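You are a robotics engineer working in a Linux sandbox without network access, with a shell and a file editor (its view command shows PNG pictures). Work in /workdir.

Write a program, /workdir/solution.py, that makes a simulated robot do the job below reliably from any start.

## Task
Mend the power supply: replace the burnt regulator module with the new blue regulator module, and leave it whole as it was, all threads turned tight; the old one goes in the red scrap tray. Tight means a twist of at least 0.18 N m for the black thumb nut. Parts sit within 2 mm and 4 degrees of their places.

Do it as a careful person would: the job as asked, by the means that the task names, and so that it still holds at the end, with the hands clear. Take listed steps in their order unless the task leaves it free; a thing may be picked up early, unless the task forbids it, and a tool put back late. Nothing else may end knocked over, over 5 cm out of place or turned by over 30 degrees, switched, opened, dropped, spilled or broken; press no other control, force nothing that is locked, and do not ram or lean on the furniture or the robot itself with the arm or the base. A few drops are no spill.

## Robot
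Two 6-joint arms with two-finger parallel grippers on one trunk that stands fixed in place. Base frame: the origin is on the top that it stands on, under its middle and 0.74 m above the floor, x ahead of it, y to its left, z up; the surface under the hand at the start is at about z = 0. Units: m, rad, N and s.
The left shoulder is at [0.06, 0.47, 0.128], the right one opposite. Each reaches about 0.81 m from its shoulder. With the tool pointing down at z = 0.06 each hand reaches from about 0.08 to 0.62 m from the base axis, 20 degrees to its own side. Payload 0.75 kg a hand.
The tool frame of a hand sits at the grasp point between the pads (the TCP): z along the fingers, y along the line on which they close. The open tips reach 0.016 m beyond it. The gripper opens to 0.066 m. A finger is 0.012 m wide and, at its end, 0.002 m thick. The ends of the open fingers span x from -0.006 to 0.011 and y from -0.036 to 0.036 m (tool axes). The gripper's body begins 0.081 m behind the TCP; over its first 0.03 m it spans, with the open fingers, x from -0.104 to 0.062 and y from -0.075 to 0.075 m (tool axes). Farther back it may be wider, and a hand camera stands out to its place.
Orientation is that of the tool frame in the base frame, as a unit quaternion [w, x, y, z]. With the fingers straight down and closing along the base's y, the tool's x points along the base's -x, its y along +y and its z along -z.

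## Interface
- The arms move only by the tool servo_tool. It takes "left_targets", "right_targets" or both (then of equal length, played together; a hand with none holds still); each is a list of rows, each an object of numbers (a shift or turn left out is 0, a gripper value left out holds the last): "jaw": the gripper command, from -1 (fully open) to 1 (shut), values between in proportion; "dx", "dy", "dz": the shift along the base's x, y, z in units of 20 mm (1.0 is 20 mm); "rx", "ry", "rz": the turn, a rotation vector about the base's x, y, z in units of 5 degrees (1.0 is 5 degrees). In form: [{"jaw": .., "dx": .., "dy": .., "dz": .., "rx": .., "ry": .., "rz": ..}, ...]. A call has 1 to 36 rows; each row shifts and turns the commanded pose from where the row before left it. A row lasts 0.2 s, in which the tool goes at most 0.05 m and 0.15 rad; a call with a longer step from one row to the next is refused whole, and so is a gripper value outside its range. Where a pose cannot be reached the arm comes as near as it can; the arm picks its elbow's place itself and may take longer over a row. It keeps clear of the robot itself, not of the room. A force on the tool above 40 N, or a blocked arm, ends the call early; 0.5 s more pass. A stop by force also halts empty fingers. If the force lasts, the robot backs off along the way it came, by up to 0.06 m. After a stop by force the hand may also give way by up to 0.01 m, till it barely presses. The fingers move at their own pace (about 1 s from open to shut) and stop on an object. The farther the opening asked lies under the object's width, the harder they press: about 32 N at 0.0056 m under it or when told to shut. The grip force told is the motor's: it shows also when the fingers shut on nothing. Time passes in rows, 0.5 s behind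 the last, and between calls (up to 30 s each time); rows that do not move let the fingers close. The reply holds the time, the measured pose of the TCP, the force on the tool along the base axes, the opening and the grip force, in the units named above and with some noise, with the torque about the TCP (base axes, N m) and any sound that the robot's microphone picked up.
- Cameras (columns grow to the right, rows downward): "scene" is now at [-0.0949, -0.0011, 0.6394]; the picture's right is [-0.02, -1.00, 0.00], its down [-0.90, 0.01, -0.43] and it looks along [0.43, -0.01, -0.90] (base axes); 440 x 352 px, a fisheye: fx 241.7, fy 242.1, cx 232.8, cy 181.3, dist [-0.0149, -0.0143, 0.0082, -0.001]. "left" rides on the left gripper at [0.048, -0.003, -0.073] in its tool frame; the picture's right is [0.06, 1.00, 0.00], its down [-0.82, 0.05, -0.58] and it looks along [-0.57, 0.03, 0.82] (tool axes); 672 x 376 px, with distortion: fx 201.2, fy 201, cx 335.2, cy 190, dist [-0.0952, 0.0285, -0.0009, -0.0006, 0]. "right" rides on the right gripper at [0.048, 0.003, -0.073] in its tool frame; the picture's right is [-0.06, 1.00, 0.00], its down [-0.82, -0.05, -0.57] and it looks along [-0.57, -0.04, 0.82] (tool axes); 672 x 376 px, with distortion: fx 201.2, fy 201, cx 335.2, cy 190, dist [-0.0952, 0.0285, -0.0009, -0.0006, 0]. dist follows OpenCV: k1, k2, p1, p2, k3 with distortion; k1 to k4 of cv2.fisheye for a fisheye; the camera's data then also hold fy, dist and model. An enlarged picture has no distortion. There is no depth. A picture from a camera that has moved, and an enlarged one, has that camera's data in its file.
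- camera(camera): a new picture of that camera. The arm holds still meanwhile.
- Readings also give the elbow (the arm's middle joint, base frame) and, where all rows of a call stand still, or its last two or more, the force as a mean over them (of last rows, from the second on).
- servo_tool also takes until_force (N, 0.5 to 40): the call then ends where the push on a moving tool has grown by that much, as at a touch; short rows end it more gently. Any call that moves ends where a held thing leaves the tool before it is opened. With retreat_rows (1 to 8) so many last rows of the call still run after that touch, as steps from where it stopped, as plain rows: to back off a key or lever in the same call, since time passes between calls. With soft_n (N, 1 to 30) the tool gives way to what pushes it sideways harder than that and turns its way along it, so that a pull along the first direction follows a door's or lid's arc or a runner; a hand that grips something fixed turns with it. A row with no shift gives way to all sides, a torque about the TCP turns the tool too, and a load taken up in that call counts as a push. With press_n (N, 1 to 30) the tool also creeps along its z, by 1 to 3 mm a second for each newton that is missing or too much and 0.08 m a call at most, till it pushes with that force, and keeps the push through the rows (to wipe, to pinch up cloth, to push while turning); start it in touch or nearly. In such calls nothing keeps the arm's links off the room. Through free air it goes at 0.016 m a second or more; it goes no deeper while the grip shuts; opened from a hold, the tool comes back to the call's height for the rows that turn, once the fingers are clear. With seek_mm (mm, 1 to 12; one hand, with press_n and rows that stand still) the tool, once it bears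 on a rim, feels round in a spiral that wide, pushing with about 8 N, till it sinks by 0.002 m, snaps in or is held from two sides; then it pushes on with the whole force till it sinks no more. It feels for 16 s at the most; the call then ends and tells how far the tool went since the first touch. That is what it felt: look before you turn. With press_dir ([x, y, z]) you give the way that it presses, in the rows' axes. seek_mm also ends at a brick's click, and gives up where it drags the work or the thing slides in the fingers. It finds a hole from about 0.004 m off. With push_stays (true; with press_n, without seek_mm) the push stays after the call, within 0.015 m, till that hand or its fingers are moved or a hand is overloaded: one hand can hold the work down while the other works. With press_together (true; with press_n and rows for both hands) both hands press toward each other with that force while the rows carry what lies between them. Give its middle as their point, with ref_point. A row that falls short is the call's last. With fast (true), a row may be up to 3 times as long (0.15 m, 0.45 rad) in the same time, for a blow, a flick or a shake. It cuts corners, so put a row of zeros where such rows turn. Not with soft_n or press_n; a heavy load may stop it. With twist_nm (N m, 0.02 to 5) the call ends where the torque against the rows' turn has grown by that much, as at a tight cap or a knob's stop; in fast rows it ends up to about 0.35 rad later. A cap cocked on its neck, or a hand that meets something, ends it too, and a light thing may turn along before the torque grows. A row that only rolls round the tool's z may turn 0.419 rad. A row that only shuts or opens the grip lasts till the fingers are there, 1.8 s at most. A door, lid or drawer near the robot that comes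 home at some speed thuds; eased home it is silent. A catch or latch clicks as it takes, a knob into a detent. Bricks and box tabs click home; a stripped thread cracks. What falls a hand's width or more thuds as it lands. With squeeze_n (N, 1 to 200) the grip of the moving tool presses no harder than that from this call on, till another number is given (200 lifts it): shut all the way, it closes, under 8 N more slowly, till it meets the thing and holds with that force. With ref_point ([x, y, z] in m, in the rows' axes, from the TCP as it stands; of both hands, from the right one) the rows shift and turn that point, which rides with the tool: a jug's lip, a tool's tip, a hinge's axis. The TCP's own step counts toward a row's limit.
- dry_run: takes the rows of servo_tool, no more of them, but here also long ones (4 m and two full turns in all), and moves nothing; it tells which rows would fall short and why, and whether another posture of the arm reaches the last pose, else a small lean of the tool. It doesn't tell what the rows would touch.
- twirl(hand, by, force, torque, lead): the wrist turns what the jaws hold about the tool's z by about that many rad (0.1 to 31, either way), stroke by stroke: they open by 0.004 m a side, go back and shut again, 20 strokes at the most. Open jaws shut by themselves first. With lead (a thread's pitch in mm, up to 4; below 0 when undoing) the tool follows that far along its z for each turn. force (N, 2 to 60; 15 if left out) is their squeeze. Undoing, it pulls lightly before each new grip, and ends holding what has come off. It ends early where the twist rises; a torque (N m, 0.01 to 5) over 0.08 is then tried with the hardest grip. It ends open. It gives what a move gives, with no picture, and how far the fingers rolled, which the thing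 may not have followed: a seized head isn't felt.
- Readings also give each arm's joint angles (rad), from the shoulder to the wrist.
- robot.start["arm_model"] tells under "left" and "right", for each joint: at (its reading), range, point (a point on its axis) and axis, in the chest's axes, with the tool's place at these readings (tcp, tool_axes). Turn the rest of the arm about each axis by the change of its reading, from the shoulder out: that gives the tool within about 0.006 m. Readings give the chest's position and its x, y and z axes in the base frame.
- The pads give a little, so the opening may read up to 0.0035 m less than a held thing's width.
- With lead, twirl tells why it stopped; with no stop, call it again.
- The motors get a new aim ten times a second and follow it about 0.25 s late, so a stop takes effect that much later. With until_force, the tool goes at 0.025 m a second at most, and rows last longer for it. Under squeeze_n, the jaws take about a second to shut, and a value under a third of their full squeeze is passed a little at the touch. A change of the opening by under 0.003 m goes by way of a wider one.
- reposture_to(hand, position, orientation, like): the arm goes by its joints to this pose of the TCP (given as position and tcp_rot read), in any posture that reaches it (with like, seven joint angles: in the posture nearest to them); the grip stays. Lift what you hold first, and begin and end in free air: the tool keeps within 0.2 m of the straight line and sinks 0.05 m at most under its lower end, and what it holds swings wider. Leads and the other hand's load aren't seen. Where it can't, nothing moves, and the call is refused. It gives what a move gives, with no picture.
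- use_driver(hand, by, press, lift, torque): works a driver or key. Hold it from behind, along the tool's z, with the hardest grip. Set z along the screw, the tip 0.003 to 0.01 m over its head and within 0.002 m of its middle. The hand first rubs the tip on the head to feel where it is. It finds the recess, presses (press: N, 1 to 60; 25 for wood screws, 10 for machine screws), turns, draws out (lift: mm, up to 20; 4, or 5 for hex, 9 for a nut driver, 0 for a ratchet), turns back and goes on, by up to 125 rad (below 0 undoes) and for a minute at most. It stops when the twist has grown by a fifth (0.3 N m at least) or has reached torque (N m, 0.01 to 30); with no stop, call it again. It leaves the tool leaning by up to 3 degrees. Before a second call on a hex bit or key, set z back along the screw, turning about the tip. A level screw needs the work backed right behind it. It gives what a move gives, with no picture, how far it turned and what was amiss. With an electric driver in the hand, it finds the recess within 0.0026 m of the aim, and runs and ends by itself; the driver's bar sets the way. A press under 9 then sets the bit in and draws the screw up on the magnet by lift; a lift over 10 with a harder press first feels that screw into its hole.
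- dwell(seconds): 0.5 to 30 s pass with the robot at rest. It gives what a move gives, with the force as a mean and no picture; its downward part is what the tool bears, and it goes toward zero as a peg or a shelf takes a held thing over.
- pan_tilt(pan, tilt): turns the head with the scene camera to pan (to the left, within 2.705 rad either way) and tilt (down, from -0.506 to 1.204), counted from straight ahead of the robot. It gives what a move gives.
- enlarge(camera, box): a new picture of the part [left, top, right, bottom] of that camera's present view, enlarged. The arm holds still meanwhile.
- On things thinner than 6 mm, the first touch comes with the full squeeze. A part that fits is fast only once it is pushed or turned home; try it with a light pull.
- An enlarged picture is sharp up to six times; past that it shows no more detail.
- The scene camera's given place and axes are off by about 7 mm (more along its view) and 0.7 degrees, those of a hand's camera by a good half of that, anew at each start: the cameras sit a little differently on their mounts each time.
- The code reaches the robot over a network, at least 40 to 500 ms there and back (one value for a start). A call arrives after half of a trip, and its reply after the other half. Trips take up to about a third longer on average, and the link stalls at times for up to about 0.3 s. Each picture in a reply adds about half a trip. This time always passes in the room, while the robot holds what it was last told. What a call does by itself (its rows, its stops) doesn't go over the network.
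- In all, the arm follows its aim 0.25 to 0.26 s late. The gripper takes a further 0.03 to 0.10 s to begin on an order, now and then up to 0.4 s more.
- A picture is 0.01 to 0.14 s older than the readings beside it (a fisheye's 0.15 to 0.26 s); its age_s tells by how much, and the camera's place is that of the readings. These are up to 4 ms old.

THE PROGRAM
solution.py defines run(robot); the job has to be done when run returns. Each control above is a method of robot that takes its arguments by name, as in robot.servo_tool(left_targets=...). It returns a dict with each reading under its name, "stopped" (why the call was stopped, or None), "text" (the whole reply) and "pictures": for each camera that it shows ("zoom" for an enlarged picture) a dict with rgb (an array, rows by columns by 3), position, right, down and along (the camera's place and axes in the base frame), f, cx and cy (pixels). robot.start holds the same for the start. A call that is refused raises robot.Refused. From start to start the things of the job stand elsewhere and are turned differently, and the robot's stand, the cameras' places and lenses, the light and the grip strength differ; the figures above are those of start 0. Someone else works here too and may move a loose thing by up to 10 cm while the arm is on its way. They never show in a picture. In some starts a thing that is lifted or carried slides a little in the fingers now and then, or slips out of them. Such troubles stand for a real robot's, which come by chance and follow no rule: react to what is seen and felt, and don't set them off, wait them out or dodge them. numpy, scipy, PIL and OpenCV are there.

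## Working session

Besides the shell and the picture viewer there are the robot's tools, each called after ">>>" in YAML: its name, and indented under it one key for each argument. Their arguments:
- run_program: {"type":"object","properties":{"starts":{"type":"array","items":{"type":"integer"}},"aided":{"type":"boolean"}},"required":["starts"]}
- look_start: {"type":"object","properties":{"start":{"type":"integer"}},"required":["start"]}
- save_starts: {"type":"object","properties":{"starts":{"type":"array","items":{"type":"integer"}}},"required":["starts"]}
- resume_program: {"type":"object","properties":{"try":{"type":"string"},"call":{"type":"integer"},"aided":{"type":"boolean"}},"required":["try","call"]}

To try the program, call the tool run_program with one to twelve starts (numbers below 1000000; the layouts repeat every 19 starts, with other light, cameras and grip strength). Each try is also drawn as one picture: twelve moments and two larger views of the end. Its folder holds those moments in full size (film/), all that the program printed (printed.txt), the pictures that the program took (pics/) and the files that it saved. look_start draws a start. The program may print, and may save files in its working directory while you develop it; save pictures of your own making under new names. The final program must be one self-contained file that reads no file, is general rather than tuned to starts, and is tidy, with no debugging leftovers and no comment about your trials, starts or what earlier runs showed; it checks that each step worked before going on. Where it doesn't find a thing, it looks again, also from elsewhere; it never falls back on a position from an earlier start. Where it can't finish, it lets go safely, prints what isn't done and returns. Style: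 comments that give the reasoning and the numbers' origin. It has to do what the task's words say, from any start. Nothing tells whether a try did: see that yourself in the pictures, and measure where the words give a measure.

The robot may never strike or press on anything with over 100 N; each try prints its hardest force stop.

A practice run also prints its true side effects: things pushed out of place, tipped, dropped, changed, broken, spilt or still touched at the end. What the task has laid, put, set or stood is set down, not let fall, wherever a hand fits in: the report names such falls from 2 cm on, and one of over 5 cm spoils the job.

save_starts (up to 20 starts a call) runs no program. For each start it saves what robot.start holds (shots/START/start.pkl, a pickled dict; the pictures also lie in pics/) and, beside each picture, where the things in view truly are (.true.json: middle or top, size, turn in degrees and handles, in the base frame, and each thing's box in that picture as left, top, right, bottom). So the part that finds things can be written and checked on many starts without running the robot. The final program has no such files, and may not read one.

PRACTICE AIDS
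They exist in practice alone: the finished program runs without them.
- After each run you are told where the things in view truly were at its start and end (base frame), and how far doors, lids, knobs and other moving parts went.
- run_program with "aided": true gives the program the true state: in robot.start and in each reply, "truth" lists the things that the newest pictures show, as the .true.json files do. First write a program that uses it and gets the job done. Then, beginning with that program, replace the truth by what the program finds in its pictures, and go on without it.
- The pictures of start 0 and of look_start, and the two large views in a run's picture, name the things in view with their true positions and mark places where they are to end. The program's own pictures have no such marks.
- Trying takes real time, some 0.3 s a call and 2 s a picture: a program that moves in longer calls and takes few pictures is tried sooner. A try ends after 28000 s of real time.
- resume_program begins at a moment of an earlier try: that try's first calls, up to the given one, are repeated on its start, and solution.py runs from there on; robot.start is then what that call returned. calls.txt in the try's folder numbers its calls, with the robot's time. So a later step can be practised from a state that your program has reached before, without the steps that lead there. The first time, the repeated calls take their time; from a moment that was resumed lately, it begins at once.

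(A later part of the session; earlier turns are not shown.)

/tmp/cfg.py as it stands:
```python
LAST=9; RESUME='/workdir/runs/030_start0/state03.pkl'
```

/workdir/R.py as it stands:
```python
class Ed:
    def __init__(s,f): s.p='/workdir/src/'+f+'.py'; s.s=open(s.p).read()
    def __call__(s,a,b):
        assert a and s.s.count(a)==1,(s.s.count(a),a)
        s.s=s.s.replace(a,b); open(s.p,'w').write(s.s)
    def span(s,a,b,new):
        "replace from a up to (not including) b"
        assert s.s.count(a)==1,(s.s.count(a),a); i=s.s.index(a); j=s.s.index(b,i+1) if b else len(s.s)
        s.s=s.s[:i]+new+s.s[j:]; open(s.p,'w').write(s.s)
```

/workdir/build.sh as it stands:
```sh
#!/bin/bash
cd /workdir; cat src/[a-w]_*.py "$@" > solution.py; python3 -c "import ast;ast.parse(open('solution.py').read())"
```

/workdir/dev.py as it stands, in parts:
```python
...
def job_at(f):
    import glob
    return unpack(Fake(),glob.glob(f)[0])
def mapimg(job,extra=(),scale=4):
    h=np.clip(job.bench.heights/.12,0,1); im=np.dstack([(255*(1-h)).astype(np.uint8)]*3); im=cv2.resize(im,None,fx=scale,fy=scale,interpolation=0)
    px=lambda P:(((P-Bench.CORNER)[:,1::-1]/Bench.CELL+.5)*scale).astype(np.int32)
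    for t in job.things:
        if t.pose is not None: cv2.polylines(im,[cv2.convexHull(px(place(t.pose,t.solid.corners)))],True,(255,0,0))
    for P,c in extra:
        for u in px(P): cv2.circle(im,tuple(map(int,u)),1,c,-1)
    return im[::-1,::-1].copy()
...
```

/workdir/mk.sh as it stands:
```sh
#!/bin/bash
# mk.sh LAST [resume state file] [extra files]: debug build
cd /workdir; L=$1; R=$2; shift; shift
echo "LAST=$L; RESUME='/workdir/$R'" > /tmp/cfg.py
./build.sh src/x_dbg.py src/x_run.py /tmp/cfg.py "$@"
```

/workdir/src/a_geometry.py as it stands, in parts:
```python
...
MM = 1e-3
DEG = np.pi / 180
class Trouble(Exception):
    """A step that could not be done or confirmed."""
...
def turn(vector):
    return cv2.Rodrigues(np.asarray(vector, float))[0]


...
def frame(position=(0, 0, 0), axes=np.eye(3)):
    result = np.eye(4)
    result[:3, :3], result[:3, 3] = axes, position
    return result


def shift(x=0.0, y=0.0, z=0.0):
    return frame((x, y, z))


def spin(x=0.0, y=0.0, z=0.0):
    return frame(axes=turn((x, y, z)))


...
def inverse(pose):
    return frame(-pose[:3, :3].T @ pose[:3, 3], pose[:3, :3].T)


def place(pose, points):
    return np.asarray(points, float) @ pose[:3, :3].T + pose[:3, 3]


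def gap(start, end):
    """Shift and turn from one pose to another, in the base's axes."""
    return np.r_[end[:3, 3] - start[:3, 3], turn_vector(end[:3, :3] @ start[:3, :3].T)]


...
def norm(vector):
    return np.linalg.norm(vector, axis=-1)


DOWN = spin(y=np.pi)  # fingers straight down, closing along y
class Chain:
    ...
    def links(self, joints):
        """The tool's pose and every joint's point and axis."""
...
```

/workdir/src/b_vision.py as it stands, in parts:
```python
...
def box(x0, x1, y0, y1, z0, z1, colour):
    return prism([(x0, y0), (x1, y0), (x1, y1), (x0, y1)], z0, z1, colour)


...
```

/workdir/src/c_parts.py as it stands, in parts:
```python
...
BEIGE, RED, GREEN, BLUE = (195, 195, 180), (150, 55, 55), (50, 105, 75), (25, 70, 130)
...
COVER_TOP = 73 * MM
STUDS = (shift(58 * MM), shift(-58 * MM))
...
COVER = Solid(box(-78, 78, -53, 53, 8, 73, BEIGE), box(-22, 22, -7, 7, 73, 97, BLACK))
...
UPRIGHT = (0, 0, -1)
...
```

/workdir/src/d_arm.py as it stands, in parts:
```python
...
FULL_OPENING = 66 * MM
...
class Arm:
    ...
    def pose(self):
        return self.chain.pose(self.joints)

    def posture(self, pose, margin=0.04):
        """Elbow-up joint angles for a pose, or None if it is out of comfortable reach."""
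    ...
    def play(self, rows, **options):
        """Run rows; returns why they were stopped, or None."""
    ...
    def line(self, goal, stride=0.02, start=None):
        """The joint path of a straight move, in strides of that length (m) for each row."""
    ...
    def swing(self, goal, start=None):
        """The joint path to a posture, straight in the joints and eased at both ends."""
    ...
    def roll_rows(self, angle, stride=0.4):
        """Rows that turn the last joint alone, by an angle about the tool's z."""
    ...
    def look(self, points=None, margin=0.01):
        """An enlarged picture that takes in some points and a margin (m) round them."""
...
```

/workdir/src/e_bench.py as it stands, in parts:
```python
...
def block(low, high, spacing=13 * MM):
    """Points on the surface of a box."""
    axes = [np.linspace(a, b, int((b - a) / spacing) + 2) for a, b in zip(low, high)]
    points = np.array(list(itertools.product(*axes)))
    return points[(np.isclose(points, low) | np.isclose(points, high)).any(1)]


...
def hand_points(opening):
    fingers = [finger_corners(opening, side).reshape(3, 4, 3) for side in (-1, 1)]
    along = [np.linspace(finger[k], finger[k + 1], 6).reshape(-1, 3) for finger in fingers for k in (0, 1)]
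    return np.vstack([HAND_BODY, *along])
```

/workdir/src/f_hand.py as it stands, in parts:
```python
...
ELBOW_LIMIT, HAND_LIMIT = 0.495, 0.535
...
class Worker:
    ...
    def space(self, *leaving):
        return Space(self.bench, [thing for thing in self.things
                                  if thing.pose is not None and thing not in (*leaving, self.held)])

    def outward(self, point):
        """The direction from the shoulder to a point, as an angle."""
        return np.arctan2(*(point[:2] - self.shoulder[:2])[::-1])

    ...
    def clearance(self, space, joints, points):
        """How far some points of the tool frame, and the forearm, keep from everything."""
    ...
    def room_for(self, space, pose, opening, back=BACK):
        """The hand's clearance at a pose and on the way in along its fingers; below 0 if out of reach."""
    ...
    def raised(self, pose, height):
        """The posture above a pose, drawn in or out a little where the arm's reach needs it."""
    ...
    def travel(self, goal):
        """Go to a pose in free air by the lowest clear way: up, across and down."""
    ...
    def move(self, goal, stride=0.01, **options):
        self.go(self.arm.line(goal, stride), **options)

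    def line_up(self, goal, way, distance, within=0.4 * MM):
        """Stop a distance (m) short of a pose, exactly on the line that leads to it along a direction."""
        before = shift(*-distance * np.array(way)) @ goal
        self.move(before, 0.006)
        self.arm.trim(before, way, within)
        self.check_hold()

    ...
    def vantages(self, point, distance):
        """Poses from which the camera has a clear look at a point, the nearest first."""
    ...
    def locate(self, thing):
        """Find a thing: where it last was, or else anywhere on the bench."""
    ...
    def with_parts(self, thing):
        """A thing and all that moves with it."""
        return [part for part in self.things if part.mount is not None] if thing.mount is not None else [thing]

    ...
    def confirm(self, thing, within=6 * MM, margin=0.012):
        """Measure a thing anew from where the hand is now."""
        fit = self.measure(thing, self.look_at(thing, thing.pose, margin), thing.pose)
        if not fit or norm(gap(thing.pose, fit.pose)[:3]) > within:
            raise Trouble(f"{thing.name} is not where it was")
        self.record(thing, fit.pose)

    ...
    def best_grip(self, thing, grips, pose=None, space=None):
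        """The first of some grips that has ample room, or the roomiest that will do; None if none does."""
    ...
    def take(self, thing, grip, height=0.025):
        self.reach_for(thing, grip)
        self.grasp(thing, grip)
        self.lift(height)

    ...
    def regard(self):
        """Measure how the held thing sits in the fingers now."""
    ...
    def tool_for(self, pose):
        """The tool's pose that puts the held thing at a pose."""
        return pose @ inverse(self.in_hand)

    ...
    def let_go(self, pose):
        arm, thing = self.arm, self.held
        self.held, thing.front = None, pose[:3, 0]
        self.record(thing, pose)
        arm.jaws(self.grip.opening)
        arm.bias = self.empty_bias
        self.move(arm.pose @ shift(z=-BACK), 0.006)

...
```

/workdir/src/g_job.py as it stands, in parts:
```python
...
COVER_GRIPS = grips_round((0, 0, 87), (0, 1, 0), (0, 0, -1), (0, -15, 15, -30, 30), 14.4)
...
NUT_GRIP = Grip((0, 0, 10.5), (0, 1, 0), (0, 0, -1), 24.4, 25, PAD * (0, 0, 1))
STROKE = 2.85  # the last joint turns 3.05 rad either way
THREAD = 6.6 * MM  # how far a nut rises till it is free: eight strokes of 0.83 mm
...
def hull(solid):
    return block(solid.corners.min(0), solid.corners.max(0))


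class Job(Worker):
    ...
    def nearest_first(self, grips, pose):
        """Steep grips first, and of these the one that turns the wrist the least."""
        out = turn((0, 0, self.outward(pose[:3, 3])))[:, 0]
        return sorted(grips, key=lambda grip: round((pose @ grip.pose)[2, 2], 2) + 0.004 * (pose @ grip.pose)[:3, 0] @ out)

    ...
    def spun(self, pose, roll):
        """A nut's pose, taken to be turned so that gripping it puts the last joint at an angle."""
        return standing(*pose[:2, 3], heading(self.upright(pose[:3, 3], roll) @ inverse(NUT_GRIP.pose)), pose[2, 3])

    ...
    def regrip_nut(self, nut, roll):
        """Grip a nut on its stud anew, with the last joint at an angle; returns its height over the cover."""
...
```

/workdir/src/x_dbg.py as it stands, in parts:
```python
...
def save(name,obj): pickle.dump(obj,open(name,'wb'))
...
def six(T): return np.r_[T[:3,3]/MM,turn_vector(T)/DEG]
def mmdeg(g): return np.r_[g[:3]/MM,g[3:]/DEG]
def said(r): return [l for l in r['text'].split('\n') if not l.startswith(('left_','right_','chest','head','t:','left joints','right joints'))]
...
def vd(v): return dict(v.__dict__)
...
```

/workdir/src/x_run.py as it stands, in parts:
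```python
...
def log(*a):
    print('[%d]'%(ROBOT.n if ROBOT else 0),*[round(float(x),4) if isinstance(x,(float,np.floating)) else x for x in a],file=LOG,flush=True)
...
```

```bash
cd /workdir && ./L 033 139 | grep -v grasp | cut -c1-140
```

```text
[139] ===== 3 undo the first nut 0 cpu 0.4634
[139] travel 0 0 13 18
[142] fit cover (312, 312, [ 0.12, 0.25, -0.06, 0.06, -0.09, -0.5 ]))
[142] truth the cover [300.03 72.95 52.34] off [ 8.03 7.95 -0.66] yaw -42.0
[142] truth the cover [300.03 72.95 52.34] off [ 8.03 7.95 -0.66] yaw -42.0
[143] travel 0 0 39 7
[147] fit cover (196, 196, [-0.48, 0.52, -0.84, -0.1 , 0.13, -0.06]))
[147] truth the cover [299.66 73.56 51.49] off [ 7.66 8.56 -1.51] yaw -42.0
[149] at [ 0.1 0.18 0.39 -0. 0.17 -0.27]
[153] fit a thumb nut 104 0.88 0.8 [-0.11 0.09 -0.08 0. -0. 0. ]
[153] nut -0.0773 [-0.25 1.09 -1.26 -0.17 0.39 -0.11]
[160] fit a thumb nut 97 0.84 0.8 [-0.65 0.13 0.72 0. -0.01 -0. ]
[160] nut 0.6361 [ 0.02 1.97 -2.02 -0.05 0.28 0.6 ]
[167] fit a thumb nut 93 0.8 0.79 [ 0.92 1.94 0.47 -0. -0.01 0. ]
[167] nut 1.112 [-0.39 0.17 -1.98 -0.23 0.28 0.74]
[174] fit a thumb nut 101 0.83 0.8 [0.35 0.91 0.7 0.01 0. 0. ]
[174] nut 1.8169 [-1.09 -1.28 -2.54 -0.38 0.18 0.4 ]
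[182] fit a thumb nut 92 0.79 0.83 [ 0.02 0.06 1.35 -0.01 -0.02 0. ]
[182] nut 3.1676 [ 1.53 1.33 -1.21 0.04 -0.12 0.54]
[189] fit a thumb nut 97 0.84 0.83 [ 0.27 0.23 0.83 -0.01 0. -0. ]
[189] nut 3.996 [ 1.39 0.22 -0.52 -0.23 -0.33 0.39]
[196] fit a thumb nut 102 0.87 0.82 [-0.06 -0.23 0.91 -0.01 0. 0. ]
[196] nut 4.9054 [ 1.64 0.72 -1.3 -0.2 -0.34 0.66]
[203] fit a thumb nut 103 0.88 0.84 [ 0.56 -0.01 0.96 -0. -0. 0. ]
[203] nut 5.8655 [ 0.88 0.67 -2.53 -0.32 -0.32 0.32]
[210] fit a thumb nut 107 0.91 0.86 [-0.08 0.64 0.58 -0.01 0. -0. ]
[210] nut 6.4416 [ 1.01 0.33 -2.24 -0.29 -0.42 0.48]
[216] fit cover (150, 150, [ 1.21, 1.65, 0.62, -0.2 , -0.24, 1.15]))
[216] truth the cover [300.65 75.4 52.12] off [ 7.65 8.4 -0.88] yaw -41.0
[218] fit a thumb nut 82 0.9 0.83 [-0.07 -0.89 -0.47 -1.18 -0.52 0.43]
[218] in hand a thumb nut [-0.57 0.07 -1.84 0.03 0.96 -0.34]
[218] truth a thumb nut [345.84 38.91 104.22] off [ 7.84 9.91 -0.78] yaw 7.0
[218] travel 0.15 0 37 18
[222] fit a thumb nut 82 0.89 0.9 [ 0.13 -0.01 0.26 -0.23 -0.22 0.29]
[222] in hand a thumb nut [-0.56 0.16 -2.1 0.05 0.64 -0.63]
[222] truth a thumb nut [379.93 200.92 31.14] off [ 3.93 9.92 -1.86] yaw -140.0
[226] down [ 0.77 -0.72 -0.83 0.02 0.03 0.41] [ 1.2 -0.7 3.2]
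[226] truth a thumb nut [380. 200. 6.53] off [ 4. 11. -0.47] yaw -140.0
[228] travel 0 0 5 1
[232] fit a thumb nut 92 0.85 0.93 [ 0.47 -0.75 -0. -0.03 -0.01 -1.17]
[232] truth a thumb nut [380.46 199.25 6.52] off [ 4.46 10.25 -0.48] yaw -140.0
[232] ===== 4 undo the second nut 392.6 cpu 2.5535
[232] travel 0 0 11 8
[235] fit cover (312, 312, [-0.82, -0.05, 0.38, 0.19, 0.23, 0.11]))
[235] truth the cover [300.04 75.18 52.5 ] off [ 7.04 8.18 -0.5 ] yaw -41.0
[235] truth the cover [300.04 75.18 52.5 ] off [ 7.04 8.18 -0.5 ] yaw -41.0
[236] travel 0 0 32 6
[239] fit cover (180, 180, [-0.42, 0.35, -0.47, 0.17, 0.22, -0.05]))
[239] truth the cover [299.82 75.37 52.03] off [ 6.82 8.37 -0.97] yaw -41.0
[243] at [ 1.93 1.31 0.57 -0.15 -0.19 -0. ]
[247] fit a thumb nut 95 0.85 0.87 [ 0.01 -0.6 0.45 0. -0. 0. ]
[247] nut 0.4513 [ 1.07 2.41 -2.38 0.17 0.31 0.39]
[255] fit a thumb nut 98 0.85 0.89 [-0.51 0.51 -0.6 -0. -0. -0. ]
[255] nut -0.1535 [ 2.17 -0.61 0.74 -0.16 -0.28 0.79]
[262] fit a thumb nut 100 0.84 0.89 [-0.22 0.4 0.81 0. -0.01 0. ]
[262] nut 0.656 [ 1.78 -1.23 1.43 -0.22 -0.38 0.34]
[269] fit a thumb nut 106 0.87 0.9 [ 0.13 -0.17 0.99 -0. -0.01 -0. ]
[269] nut 1.6476 [ 1.69 -1.42 1.49 -0.34 -0.29 0.08]
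[276] fit a thumb nut 109 0.91 0.9 [-0.01 0.04 0.68 0.01 -0. 0. ]
[276] nut 2.3272 [ 1.92 -1.81 1.55 -0.53 -0.43 0.53]
[284] fit a thumb nut 103 0.89 0.9 [-0.79 1. 0.97 -0. -0. -0. ]
[284] nut 3.291 [ 0.08 1.51 -0.97 0.1 0.27 0.46]
[291] fit a thumb nut 99 0.85 0.9 [-0.22 0.41 0.9 -0.01 0.01 0. ]
[291] nut 4.1882 [ 0.76 0.69 -1.4 -0.07 0.02 0.56]
[298] fit a thumb nut 92 0.79 0.9 [-0.23 -0.25 0.59 0. -0.01 0. ]
[298] nut 4.7757 [ 0.19 0.97 -1.89 -0.01 0.09 0.85]
[305] fit a thumb nut 96 0.82 0.9 [ 0.28 0.41 -0.25 -0. 0.01 -0. ]
[305] nut 4.527 [ 0.53 0.45 -1.86 -0.09 -0.07 1.08]
[312] fit a thumb nut 105 0.9 0.9 [-0.03 -0.19 -0.07 -0. 0. 0. ]
[312] nut 4.4608 [ 0.49 1.08 -1.89 0.02 0.03 0.81]
[319] fit a thumb nut 103 0.88 0.9 [ 0.27 0.51 0.52 -0.01 0. 0. ]
[319] nut 4.9856 [ 0.11 0.04 -2.23 -0.17 0.05 0.71]
[326] fit a thumb nut 97 0.82 0.9 [-0.15 -0.57 -0.17 0.01 -0.01 0. ]
[326] nut 4.8194 [ 0.24 0.05 -2.22 -0.16 -0.07 0.71]
[333] fit a thumb nut 93 0.79 0.9 [-0.26 -0.08 -0.38 -0. 0. -0. ]
[333] nut 4.4414 [ 0.32 0.25 -1.45 -0.08 0.01 0.73]
[340] fit a thumb nut 97 0.82 0.9 [ 0.06 0.34 0.96 -0. -0. -0. ]
[340] nut 5.4061 [ 0.16 1.19 -2.65 0.08 0.17 0.31]
[346] fit cover (202, 202, [-1.53, 0.34, 0.12, -0.27, -0.27, -0.78]))
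[346] truth the cover [298.05 75.95 52.16] off [ 7.05 7.95 -0.84] yaw -41.0
[348] fit a thumb nut 70 0.81 0.85 [ 0.4 -1.28 0. -2.07 0.5 -0.54]
[348] in hand a thumb nut [ 0.33 -0.01 -2.91 -0.95 2.09 0.75]
[348] truth a thumb nut [254.07 113.32 109.85] off [ 7.07 8.32 -0.15] yaw -157.0
[348] travel 0.15 0 40 18
[352] fit a thumb nut 78 0.91 0.91 [-0.02 -0.18 -0.12 -0.81 0.31 -0.11]
[352] in hand a thumb nut [ 0.41 0.1 -2.79 -0.49 1.36 0.87]
[352] truth a thumb nut [139.49 80.68 33.84] off [ 7.49 4.68 -0.16] yaw 24.0
[356] down [ 0.11 -2.09 -0.03 -0.5 -0.17 -0.32] [-0.7 -2.6 13.1]
[356] truth a thumb nut [140. 80. 6.53] off [ 7. 8. -0.47] yaw 25.0
[358] travel 0.25 1 12 -1
[362] fit a thumb nut 90 0.82 0.94 [-0.02 -2.59 -0.01 -0.02 0. 1.77]
[362] truth a thumb nut [139.98 77.42 6.52] off [ 6.98 5.42 -0.48] yaw 25.0
[362] ===== 5 lift the cover off 617.3 cpu 5.0358
[362] travel 0.25 1 12 -5
[365] fit cover (312, 312, [ 0.6 , 0.39, 0.23, 0.05, -0.01, 0.03]))
[365] truth the cover [298.64 76.29 52.39] off [ 7.64 8.29 -0.61] yaw -41.0
[366] travel 0 0 15 3
[369] fit cover (191, 191, [-0.45, 0.21, -0.17, 0.28, 0.08, -0. ]))
[369] truth the cover [298.25 76.24 52.22] off [ 7.25 8.24 -0.78] yaw -41.0
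[372] at [-0.17 0.26 -0.22 0.04 -0.02 -0.15]
[376] travel 0.21 0 18 12
[379] fit cover (158, 158, [-0.57, -0.41, -0.04, -0.05, -0.13, -0.02]))
[379] in hand the cover [-0.5 -0.03 -1.14 -0.33 -0.13 0.01]
[379] truth the cover [480.14 178.27 71.35] off [ 5.14 12.27 -1.65] yaw -72.0
[381] down [ 0.31 0.36 2.01 -0.09 -0.03 -0.03] [-0.6 0.5 1.1]
[381] truth the cover [480. 180. 44.5] off [ 5. 12. -3.5] yaw -71.0
[383] travel 0.15 0 8 18
[387] fit cover (312, 312, [ 0.42, 0.04, -1.49, -0.05, 0.21, 0.07]))
[387] truth the cover [480.61 180.09 43.01] off [ 5.61 12.09 -0.99] yaw -71.0
[387] ===== 6 find the socket 660.3 cpu 6.5089
[387] travel 0 0 11 18
[390] fit the chassis 841 0.94 0.87 [ 0.57 -0.54 -0. -0.09 -0.05 -0.01]
[390] truth the chassis [298.74 75.8 41.47] off [ 7.74 7.8 -0.53] yaw -41.0
[390] ===== 7 scrap the burnt module 665.0 cpu 6.8161
[390] travel 0 0 14 18
[393] fit the scrap tray 293 0.8 0.91 [-1.48 1.6 -0.11 0.01 0.05 -0.09]
[393] fit the scrap tray 292 0.8 0.91 [ 0.21 -1.47 -0.12 0.04 0.07 -0.76]
[393] truth the scrap tray [430.87 337.19 13.81] off [ 0.87 12.19 -0.19] yaw 133.0
[394] travel 0.12 0 16 11
[397] fit the chassis 392 0.87 0.83 [-0.25 0.14 0.07 0.02 0.06 -0.17]
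[397] truth the chassis [298.53 75.92 41.53] off [ 7.53 7.92 -0.47] yaw -41.0
[399] at [-0.29 0.63 -1.64 -0.07 -0.2 -0.15]
[402] !! servo_tool ['heard: pop'] None
[402] pulled ['heard: pop'] [-0.65 0.8 24.21 0.52 0.24 -0.09]
[405] fit the burnt module 179 0.73 0.88 [-0. 0.04 -0.66 -0.49 0.63 0.11]
[405] in hand the burnt module [-1.37 0.36 -1.12 0.85 -0.01 -0.23]
[405] truth the burnt module [321.17 63.39 79.37] off [ 8.17 8.39 -0.63] yaw -42.0
[405] travel 0.15 0 39 4
[409] fit the burnt module 129 1.0 0.89 [ 0.53 0.06 0.3 -0.01 -0.9 0.28]
[409] in hand the burnt module [-1.44 0.43 -1. 1.51 0.61 0.04]
[409] truth the burnt module [430.31 341.39 52.8 ] off [ 1.31 10.39 -3.2 ] yaw 133.0
[414] down [ 1.2 -1.07 -1.51 -0.12 0.04 -0.28] [ 0.8 -1.5 2. ]
[414] truth the burnt module [430.9 337.19 27.85] off [-0.1 11.19 -1.15] yaw 132.0
[416] travel 0.25 1 17 -1022
[416] Traceback (most recent call last):
 File "solution.py", line 1783, in run
 try: PERFORM(job,step)
 ~~~~~~~^^^^^^^^^^
 File "solution.py", line 1787, in <lambda>
 PERFORM=lambda job,step: step()
 ~~~~^^
 File "solution.py", line 1670, in scrap_old_module
 self.locate(self.tray)
 ~~~~~~~~~~~^^^^^^^^^^^
 File "solution.py", line 1184, in locate
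 if thing.pose is not None and self.inspect(thing, thing.pose, 2):
 ~~~~~~~~~~~~^^^^^^^^^^^^^^^^^^^^^^
 File "solution.py", line 1174, in inspect
 self.travel(pose)
 ~~~~~~~~~~~^^^^^^
 File "solution.py", line 1034, in travel
 raise Trouble("no clear way for the hand")
<run_path>.Trouble: no clear way for the hand
```

View /workdir/runs/033_start0/film.png

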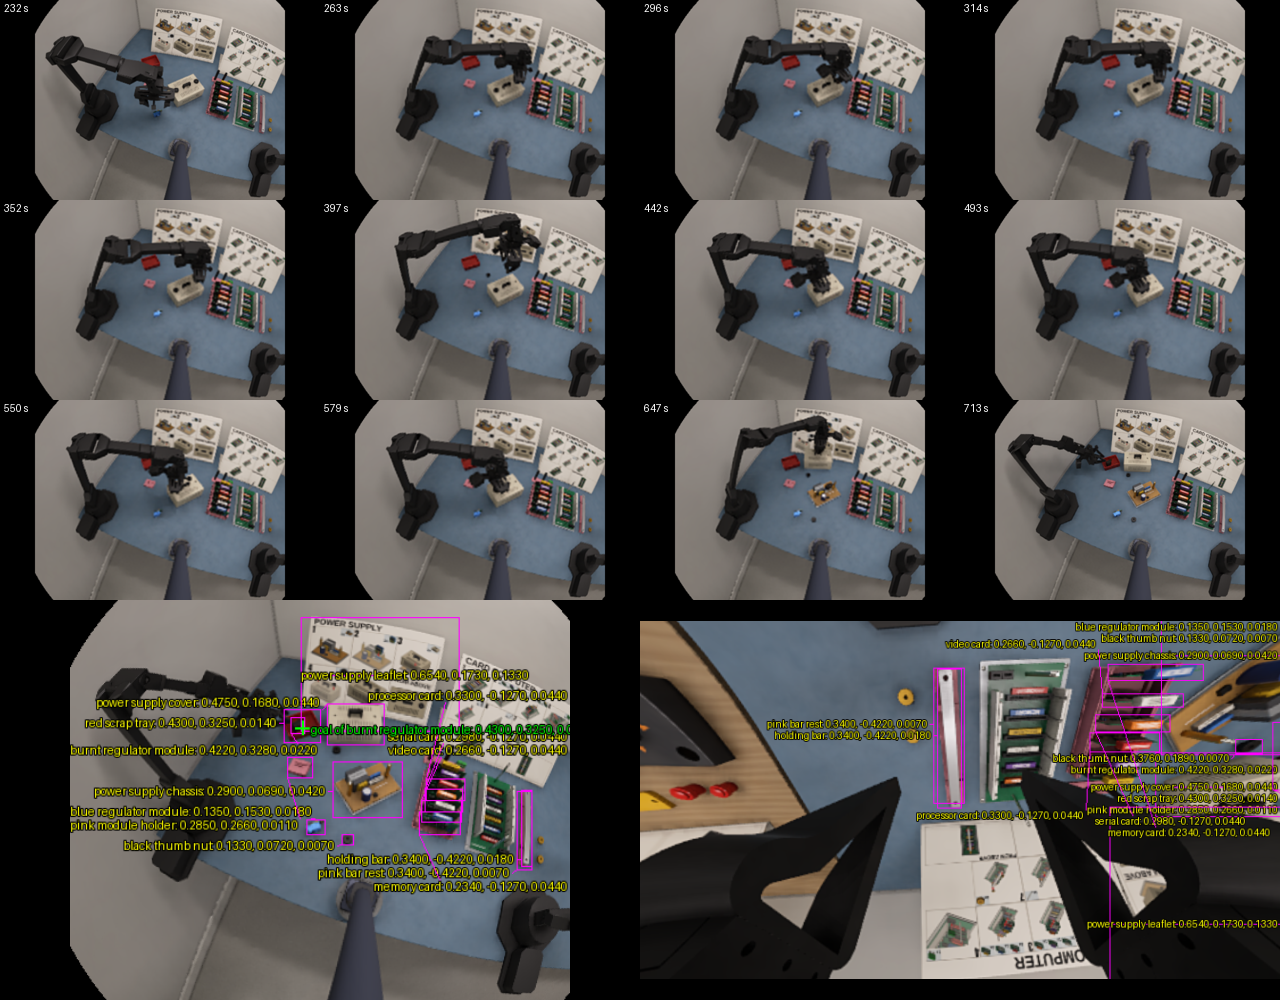

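```bash
cd /workdir && tail -3 runs/033_start0/calls.txt | cut -c1-600; cat runs/033_start0/printed.txt | head; cat > t29.py <<'E'
from dev import *
job=job_at('runs/033_start0/state05.pkl')
a=job.arm; sp=job.space(); pts=hand_points(a.opening)
print(a.joints,job.clearance(sp,a.joints,pts),six(a.pose))
g=job.vantages(place(job.cover.pose,COVER.middle),0.12+1.3*job.cover.radius)[0]
print(six(g),a.posture(g),job.clearance(sp,a.posture(g),pts))
for j in a.line(job.raised(a.pose,.18)): print(round(job.clearance(sp,j,pts)*1e3,1),end=' ')
print()
for j in a.swing(a.posture(g)): print(round(job.clearance(sp,j,pts)*1e3,1),end=' ')
job=job_at('runs/033_start0/state07.pkl')
Image.fromarray(mapimg(job,[(place(a.pose,pts),(0,0,255))])).save('v/m.png')
E
python3 t29.py
```

```text
414 709.2 s servo_tool
415 710.3 s servo_tool
416 712.5 s servo_tool
FAILED 7 scrap the burnt module 416 Trouble('no clear way for the hand')
[ 1.38  0.27  1.75 -0.    1.12 -0.78] 0.0167876 [136.62  67.56  70.62 158.58  84.33   0.1 ]
[306.61  91.74 229.87 142.49 109.99  -0.  ] [ 0.99  0.33  1.11 -0.    1.7  -0.83] 0.040000003
16.8 16.8 16.8 16.8 16.8 16.8 
33.6 31.2 36.1 40.0 40.0 40.0 40.0 40.0 40.0 
```

View /workdir/v/m.png

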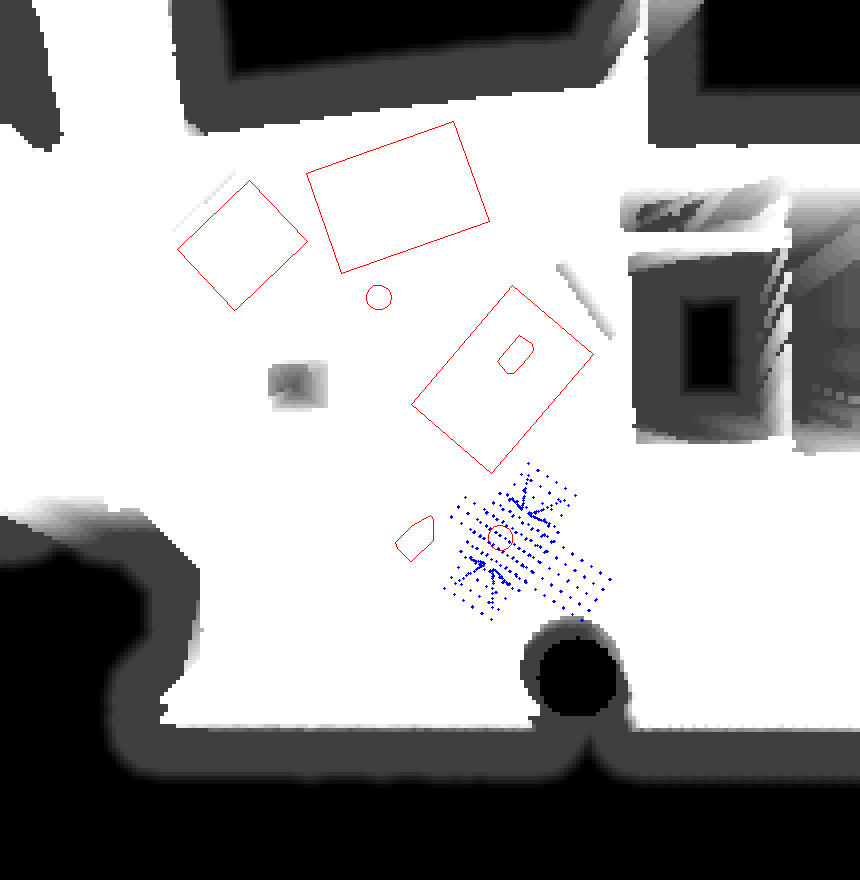

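```bash
cd /workdir && python3 - <<'E'
from R import Ed
r=Ed('f_hand')
r('''        if links[2, 1] > ELBOW_LIMIT or points[:, 1].max() > HAND_LIMIT:
            return -1.0
        # The mat's height is known well, so 3 mm above it are as good as 8 mm beside a thing.
        return min(space.clearance(points), points[:, 2].min() + 5 * MM)
''','''        beyond = max(links[2, 1] - ELBOW_LIMIT, points[:, 1].max() - HAND_LIMIT)
        # The mat's height is known well, so 3 mm above it are as good as 8 mm beside a thing.
        return min(space.clearance(points), points[:, 2].min() + 5 * MM, 0.022 - 3 * beyond)
''')
r('''        self.move(shift(z=-2 * MM) @ goal, 0.003, free=False)
        log('down', mmdeg(gap(goal, self.arm.pose)), self.arm.force)  #D
        self.let_go(pose)
''','''        self.lower(goal)
        self.let_go(pose)

    def lower(self, goal):
        """Go down to a pose, leading the arm by up to 8 mm (about 8 N); returns the height left."""
        for lead in (2 * MM, 5 * MM, 8 * MM):
            self.move(shift(z=-lead) @ goal, 0.003, free=False)
            log('down', mmdeg(gap(goal, self.arm.pose)), self.arm.force)  #D
            if self.arm.pose[2, 3] < goal[2, 3] + 0.5 * MM:
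                break
        return self.arm.pose[2, 3] - goal[2, 3]
''')
r("log('travel', height, len(via), len(path or ()), round(spare / MM))","log('travel', len(ways), len(path or ()), round(spare / MM))")
r=Ed('c_parts')
r("box(-78, 78, -53, 53, 8, 73, BEIGE)","box(-78, 78, -53, 53, 8.5, 73, BEIGE)")
r=Ed('g_job')
r("if stroke >= 8 and rise > THREAD - 1.5 * MM:","if stroke >= 8 and rise > THREAD / 2:")
r('''            found.append((min(self.room_for(space, self.tool_for(pose), grip.opening, 0.02), 0.011) + 0.002 * abs(lean), pose))
''','''            tool = self.tool_for(pose)
            room = self.room_for(space, tool, grip.opening)
            if room > 0:
                found.append((min(room, 0.011) + 0.002 * abs(lean) - 0.0005 * norm(arm.posture(tool) - arm.posture(self.middle)), pose))
''')
E
./mk.sh 9 runs/033_start0/state07.pkl
```

```text
(no output)
```

>>> resume_program:
  try: "033_start0"
  call: 390
  aided: true

```text
start 0: the program ran to its end; ended at 825 s after 101 calls; force stops 0; side effects: none; picture: runs/034_start0/film.png
truly, at the start (base frame, m): power supply chassis middle [0.314, 0.06, 0.042], turned -56.0 degrees; power supply cover middle [0.314, 0.06, 0.053], turned -56.0 degrees; blue regulator module middle [0.395, 0.209, 0.01], turned -114.0 degrees; black thumb nut middle [0.282, 0.109, 0.079], turned -56.0 degrees; black thumb nut middle [0.346, 0.012, 0.079], turned -56.0 degrees; red scrap tray top [0.43, 0.325, 0.004], turned -47.0 degrees; serial card middle [0.298, -0.127, 0.044], turned -90.0 degrees; video card middle [0.266, -0.127, 0.044], turned -90.0 degrees; processor card middle [0.33, -0.127, 0.044], turned -90.0 degrees; memory card middle [0.234, -0.127, 0.044], turned -90.0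 degrees; sound card middle [0.362, -0.127, 0.044], turned -90.0 degrees; program card middle [0.394, -0.127, 0.044], turned -90.0 degrees; pink card holder middle [0.315, -0.127, 0.018], turned -90.0 degrees; spacer sleeve middle [0.452, -0.077, 0.046], turned 90.0 degrees; red scrap tray middle [0.43, 0.325, 0.014], turned 133.0 degrees; spacer sleeve middle [0.452, -0.123, 0.046], turned 90.0 degrees
truly, at the end (base frame, m): power supply chassis middle [0.292, 0.069, 0.042], turned -41.0 degrees; power supply cover middle [0.474, 0.168, 0.044], turned -73.0 degrees; blue regulator module middle [0.316, 0.054, 0.042], turned -41.0 degrees; black thumb nut middle [0.132, 0.072, 0.007], turned 30.0 degrees; black thumb nut middle [0.376, 0.19, 0.007], turned -138.0 degrees; burnt regulator module middle [0.42, 0.331, 0.022], turned 56.0 degrees; red scrap tray top [0.43, 0.325, 0.004], turned -47.0 degrees; serial card middle [0.298, -0.127, 0.044], turned -90.0 degrees; processor card middle [0.33, -0.127, 0.044], turned -90.0 degrees; holding bar middle [0.34, -0.422, 0.018], turned -90.0 degrees; video card middle [0.266, -0.127, 0.044], turned -90.0 degrees; sound card middle [0.362, -0.127, 0.044], turned -90.0 degrees; spacer sleeve middle [0.452, -0.077, 0.046], turned 90.0 degrees; memory card middle [0.234, -0.127, 0.044], turned -90.0 degrees; program card middle [0.394, -0.127, 0.044], turned -90.0 degrees; pink bar rest middle [0.34, -0.422, 0.007], turned -90.0 degrees
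```

```bash
cd /workdir && ./L 034 390 | cut -c1-140
```

```text
[390] ===== 7 scrap the burnt module 0 cpu 0.6649
[390] travel 1 14 18
[393] fit the scrap tray 284 0.77 0.9 [-1.25 1.57 -0.1 0.05 0.09 -0.05]
[393] fit the scrap tray 281 0.77 0.91 [-1.24 -0.07 -0.11 0.08 0.11 -0.71]
[393] truth the scrap tray [431.1 337.16 13.82] off [ 1.1 12.16 -0.18] yaw 133.0
[394] travel 4 16 11
[397] fit the chassis 403 0.89 0.82 [0.12 1. 0.04 0.02 0.06 0.53]
[397] truth the chassis [298.89 76.79 41.51] off [ 6.89 7.79 -0.49] yaw -41.0
[402] at [ 0.34 -0.93 2.02 -0.44 -0.21 0.04]
[404] grasp the burnt module 0.0194 32.4
[405] !! servo_tool ['heard: pop'] None
[405] pulled ['heard: pop'] [-0.34 -0.53 26.79 0.03 -0.08 0.17]
[408] fit the burnt module 181 0.75 0.88 [ 0.32 -0.07 -0.58 0.96 -0.8 0.22]
[408] in hand the burnt module [ 0.43 -0.17 0.3 -1.46 0.43 -0.09]
[408] truth the burnt module [322.14 60.55 84.34] off [ 8.14 8.55 -0.66] yaw -40.0
[408] travel 5 39 3
[412] fit the burnt module 123 1.0 0.89 [ 0.55 -0.02 0.25 -0.11 -0.92 0.32]
[412] in hand the burnt module [ 0.31 -0.05 0.5 -0.81 1.14 0.09]
[412] truth the burnt module [430.61 340.79 52.44] off [ 0.61 10.79 -3.56] yaw 132.0
[415] down [-0.52 -0.65 -1.11 -0.24 0. 0.02] [1.8 0. 2.4]
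[415] truth the burnt module [431.15 337.15 27.86] off [ 1.15 11.15 -2.14] yaw 133.0
[417] travel 3 18 2
[421] fit the scrap tray 324 0.91 0.9 [ 0.18 -1.52 -0.19 -0.12 0.04 0.09]
[421] truth the scrap tray [431.29 335.67 13.63] off [ 1.29 10.67 -0.37] yaw 133.0
[421] ===== 8 plug the new module in 718.8 cpu 2.0733
[421] travel 1 14 18
[424] fit the chassis 817 0.88 0.92 [ 0.37 0.19 -0.01 -0.08 -0.09 0.19]
[424] truth the chassis [299.2 77.03 41.5 ] off [ 8.2 8.03 -0.5 ] yaw -41.0
[424] travel 1 15 18
[427] fit the new module 184 0.83 0.7 [-0.56 -0.83 0.06 0.01 0.03 -0.37]
[427] truth the new module [140.54 158.4 18.32] off [5.54 5.4 0.32] yaw 43.0
[428] travel 3 18 3
[431] fit the new module 186 0.63 0.79 [ 0.06 1.57 -0.12 -0.01 -0.12 1.99]
[431] truth the new module [140.15 159.29 18.16] off [5.15 6.29 0.16] yaw 43.0
[439] at [ 1.02 0.75 -0.09 -0.1 0.02 -0.17]
[441] grasp the new module 0.0193 32.2
[444] fit the new module 157 0.73 0.77 [ 0.66 -1.03 0.89 -1.56 -0.47 0.12]
[444] in hand the new module [ 0.63 -0.02 0.56 -0.13 -1.22 0.05]
[444] truth the new module [140.97 157.35 45.88] off [5.97 5.35 0.88] yaw 43.0
[444] travel 5 49 2
[448] fit the new module 192 0.83 0.46 [ 0.36 -0.54 -0.05 -0.74 -0.66 0.27]
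[448] in hand the new module [ 0.39 0.1 0.64 -0.08 -0.25 -0.27]
[448] truth the new module [326.81 68.36 71.29] off [ 6.81 8.36 -1.71] yaw -39.0
[450] fit the chassis 252 0.78 0.61 [-0.75 -0.02 -0.09 -0. -0.09 -0.12]
[450] truth the chassis [298.39 77.01 41.41] off [ 7.39 8.01 -0.59] yaw -41.0
[462] fit the new module 196 0.85 0.61 [ 0.17 -0.25 0.17 -0.38 -0.25 -0.02]
[462] in hand the new module [ 0.42 0.08 0.55 -0.2 0.19 -0.33]
[462] truth the new module [321.81 63.64 49.47] off [ 6.81 8.64 -1.53] yaw -41.0
[464] fit the chassis 240 0.76 0.64 [-0.22 0.16 -0.14 0.04 -0.05 0.01]
[464] truth the chassis [298.13 77.14 41.27] off [ 7.13 8.14 -0.73] yaw -41.0
[474] plug 8 [-0.74 -0.51 8.01 -0. -0.05 0.13] [-0.7 -0.9 2.1] []
[475] plug 5 [ 0.22 -0.78 5.9 -0.06 -0.03 -0.4 ] [-1.2 -0.2 6.2] []
[476] plug 2 [ 0.66 -1.07 5.54 -0.43 -0.14 0.08] [-4.8 4.3 10.8] []
[477] plug -1 [ 0.84 -1.19 4.97 -0.67 -0.54 -0.07] [-2.8 2.9 10.4] []
[478] plug -4 [ 1.08 -1.4 3.27 -0.89 -0.87 -0.28] [-1. 2.1 10.2] []
[479] plug -7 [ 1.59 -1.64 2.35 -1.24 -0.84 -0.05] [-3.1 5.2 12.7] []
[480] !! servo_tool ['heard: snap'] None
[480] plug -10 [ 1.81 -2.01 -0.44 -1.12 -0.99 -0.23] [-6.5 6.2 15.5] ['heard: snap']
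[482] fit the new module 210 0.89 0.69 [-1.01 0.9 -0.69 1.87 2.11 -0.03]
[482] in hand the new module [ 0.87 0.09 1.22 -0.17 -2.63 -0.28]
[482] truth the new module [323.85 61.6 39.6 ] off [ 7.85 7.6 -2.4 ] yaw -41.0
[483] truth the new module [322.08 63.66 40.48] off [ 6.08 9.66 -1.52] yaw -41.0
[485] travel 4 18 18
[489] fit the chassis 784 0.9 0.82 [ 0.94 -0.39 -0.02 -0.06 0.04 -0.04]
[489] truth the chassis [299.1 76.8 41.24] off [ 7.1 7.8 -0.76] yaw -41.0
[491] fit the new module 168 0.65 0.61 [ 1.92 -1.82 -0.01 0.02 0.01 0.71]
[491] seated [ 2.64 -0.16 -0. 0.01 0.02 0.71]
[491] ===== end 824.2 cpu 3.8891
```

```bash
cd /workdir && ./F 034 421 448 450 464 482 491
```

```text
(no output)
```

View /workdir/v/m.png

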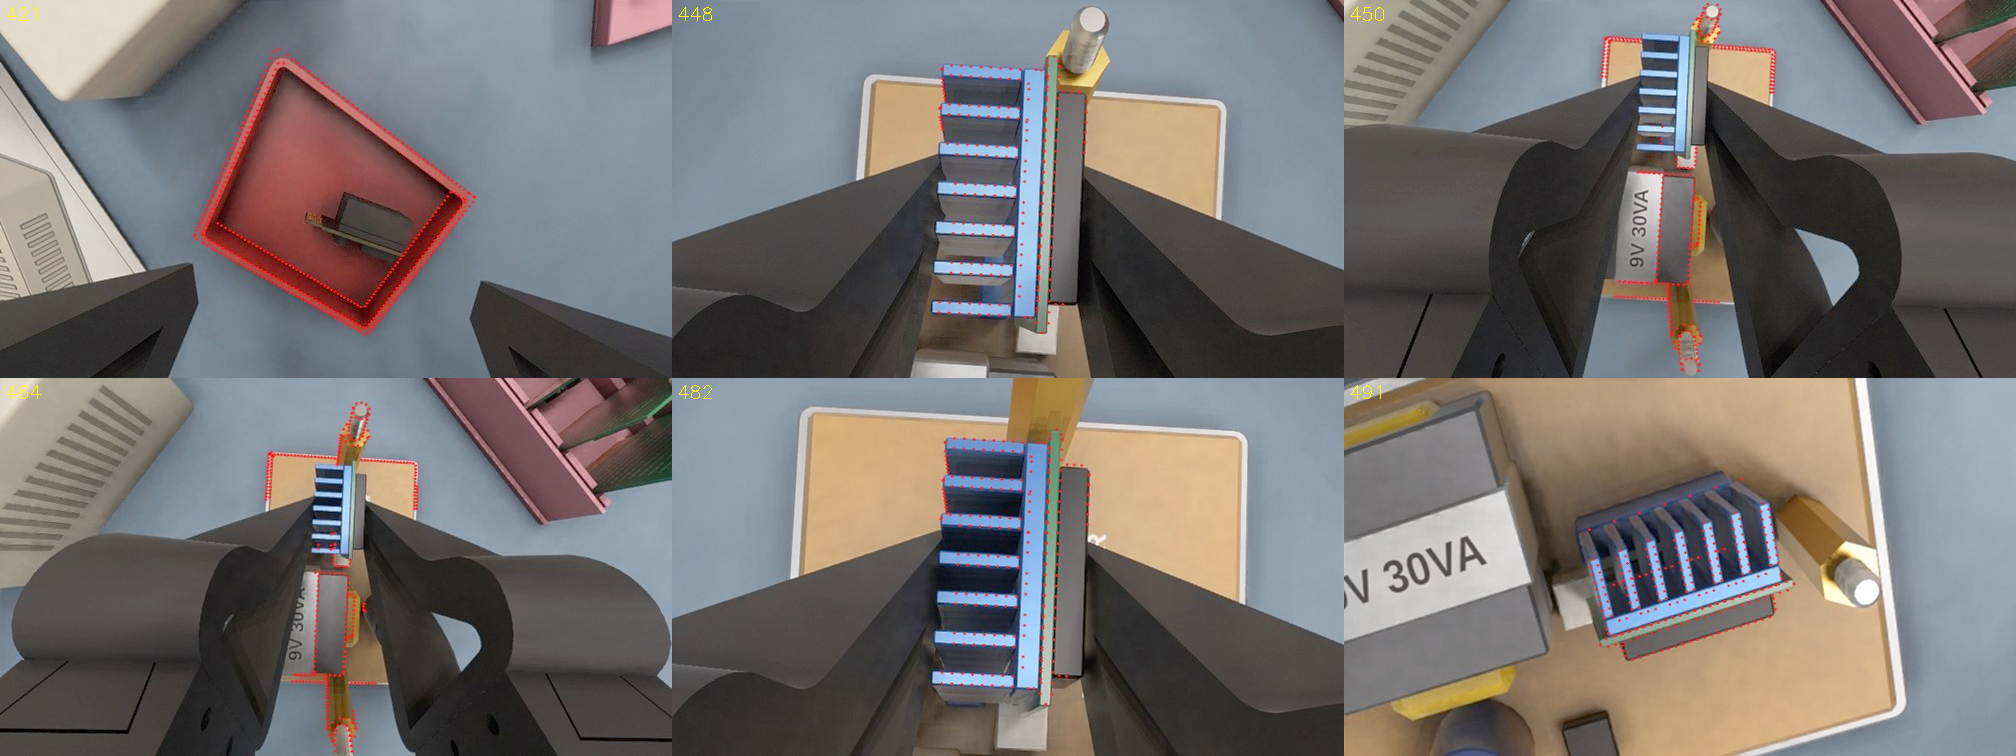

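```bash
cd /workdir
python3 - <<'E'
from R import Ed
r=Ed('f_hand')
r.span('    def vantages','    def neighbours','''    def vantages(self, point, distance):
        """Poses from which the camera has a clear look at a point, the nearest first."""
        arm, space, found = self.arm, self.space(), []
        points = self.body(FULL_OPENING)
        # The picture is free of the fingers 14 degrees off the tool's axis; a held cover leaves only its sides free.
        wide = self.held and self.held.solid is COVER
        asides, leans = ((-42 * DEG, 42 * DEG), (0, -0.2)) if wide else ((0,), (0, -0.35, 0.35, -0.7, 0.6))
        for aside, lean, roll in itertools.product(asides, leans, np.arange(-3, 4) * 0.8):
            ray = turn((aside, 0, 0)) @ turn((0, -14 * DEG, 0))[:, 2] * distance / np.cos(aside)
            sight = arm.mount[:3, 3] + np.outer((0, 0.65, 1), ray)
            pose = spin(z=self.outward(point)) @ spin(y=lean) @ DOWN @ spin(z=roll)
            pose[:3, 3] = point - place(pose, sight[2])
            joints = arm.posture(pose)
            if joints is not None and self.clearance(space, joints, points) > 0.02 and space.clearance(place(pose, sight[:2])) > 0.01:
                found.append((np.abs(joints - arm.joints).max() + 3 * abs(lean), pose))
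        poses = []
        for _, pose in sorted(found, key=lambda pair: pair[0]):
            if all(norm(gap(pose, other)[3:]) > 1 for other in poses):
                poses.append(pose)
        return poses

''')
r('''        points = hand_points(arm.opening)
        if self.held:
            corners = self.held.solid.corners
            points = np.vstack([points, place(self.in_hand, block(corners.min(0), corners.max(0)))])
''','''        points = self.body(arm.opening)
''')
r('''    def clearance(self, space, joints, points):''','''    def body(self, opening):
        """Points all over the hand and what it holds, in the tool frame."""
        if self.held:
            return np.vstack([hand_points(self.arm.opening), place(self.in_hand, hull(self.held.solid))])
        return hand_points(opening)

    def clearance(self, space, joints, points):''')
r=Ed('e_bench')
r('''# The gripper's body in''','''def hull(solid):
    return block(solid.corners.min(0), solid.corners.max(0))


# The gripper's body in''')
r=Ed('g_job')
r('''def hull(solid):
    return block(solid.corners.min(0), solid.corners.max(0))


''','')
r('''    def steps(self):''','''    # ---- closing the supply

    def put_cover_on(self):
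        cover, chassis, arm = self.cover, self.chassis, self.arm
        self.locate(chassis)
        self.locate(cover)
        space = self.space(cover, *self.with_parts(chassis))
        grips = [grip for grip in self.nearest_first(COVER_GRIPS, chassis.pose)
                 if all(self.room_for(space, shift(z=up) @ chassis.pose @ grip.pose, grip.opening, 0) > 0.01 for up in (0, 0.09))]
        grip = self.best_grip(cover, grips, space=space)
        if not grip:
            raise Trouble("the cover's handle is out of reach")
        self.take(cover, grip, 0.04)
        self.regard()
        self.locate(chassis)
        self.travel(shift(z=0.09) @ self.tool_for(chassis.pose))
        self.regard()
        goal = self.tool_for(chassis.pose)
        self.line_up(goal, UPRIGHT, 0.02, 0.3 * MM)
        log('hover', mmdeg(gap(goal, arm.pose)))  #D
        save('hole.pkl', [vd(arm.look(place(chassis.pose @ stud, [(0, 0, 0.09)]), 0.01)) for stud in STUDS])  #D
        left = self.lower(goal)
        self.regard()
        log('cover on', six(inverse(chassis.pose) @ cover.pose))  #D
        if left > 3.5 * MM:
            raise Trouble("the cover does not go on")
        cover.mount = np.eye(4)
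        self.let_go(chassis.pose)
        self.locate(cover)

    def start_nut(self, nut, stud):
        arm, cover = self.arm, self.cover
        self.locate(nut)
        space = self.space(nut)
        nut.pose = max((self.spun(nut.pose, roll) for roll in (0, -0.8, 0.8, -1.6, 1.6)),
                       key=lambda pose: min(self.room_for(space, pose @ NUT_GRIP.pose, NUT_GRIP.opening), 0.0085))
        self.take(nut, NUT_GRIP)
        self.regard()

        def goal():
            return self.tool_for(self.spun(cover.pose @ stud @ shift(z=COVER_TOP + THREAD), -STROKE + 0.1))

        self.travel(shift(z=0.025) @ goal())
        self.regard()
        self.confirm(cover)
        self.line_up(goal(), UPRIGHT, 0.009, 0.25 * MM)
        log('hover', mmdeg(gap(goal(), arm.pose)))  #D
        left = self.lower(goal())
        nut.mount = stud @ shift(z=COVER_TOP + THREAD)

    def tighten_nut(self, nut):
        arm = self.arm
        for stroke in range(12):
            if stroke:
                self.regrip_nut(nut, -STROKE)
            stopped = arm.play(arm.roll_rows(STROKE - arm.reading[5] * arm.roll_sign), twist_nm=0.2)
            log('stroke', stroke, arm.reading[5], arm.torque, arm.force, said(arm.reply))  #D
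            if stopped:
                break
        raise Trouble('end')

    def steps(self):''')
r('''                ("plug the new module in", self.plug_new_module)]''','''                ("plug the new module in", self.plug_new_module),
                ("put the cover on", self.put_cover_on),
                ("start the first nut", lambda: self.start_nut(self.nuts[0], STUDS[0])),
                ("tighten the first nut", lambda: self.tighten_nut(self.nuts[0]))]''')
E
./mk.sh 19 runs/034_start0/state09.pkl
```

```text
(no output)
```

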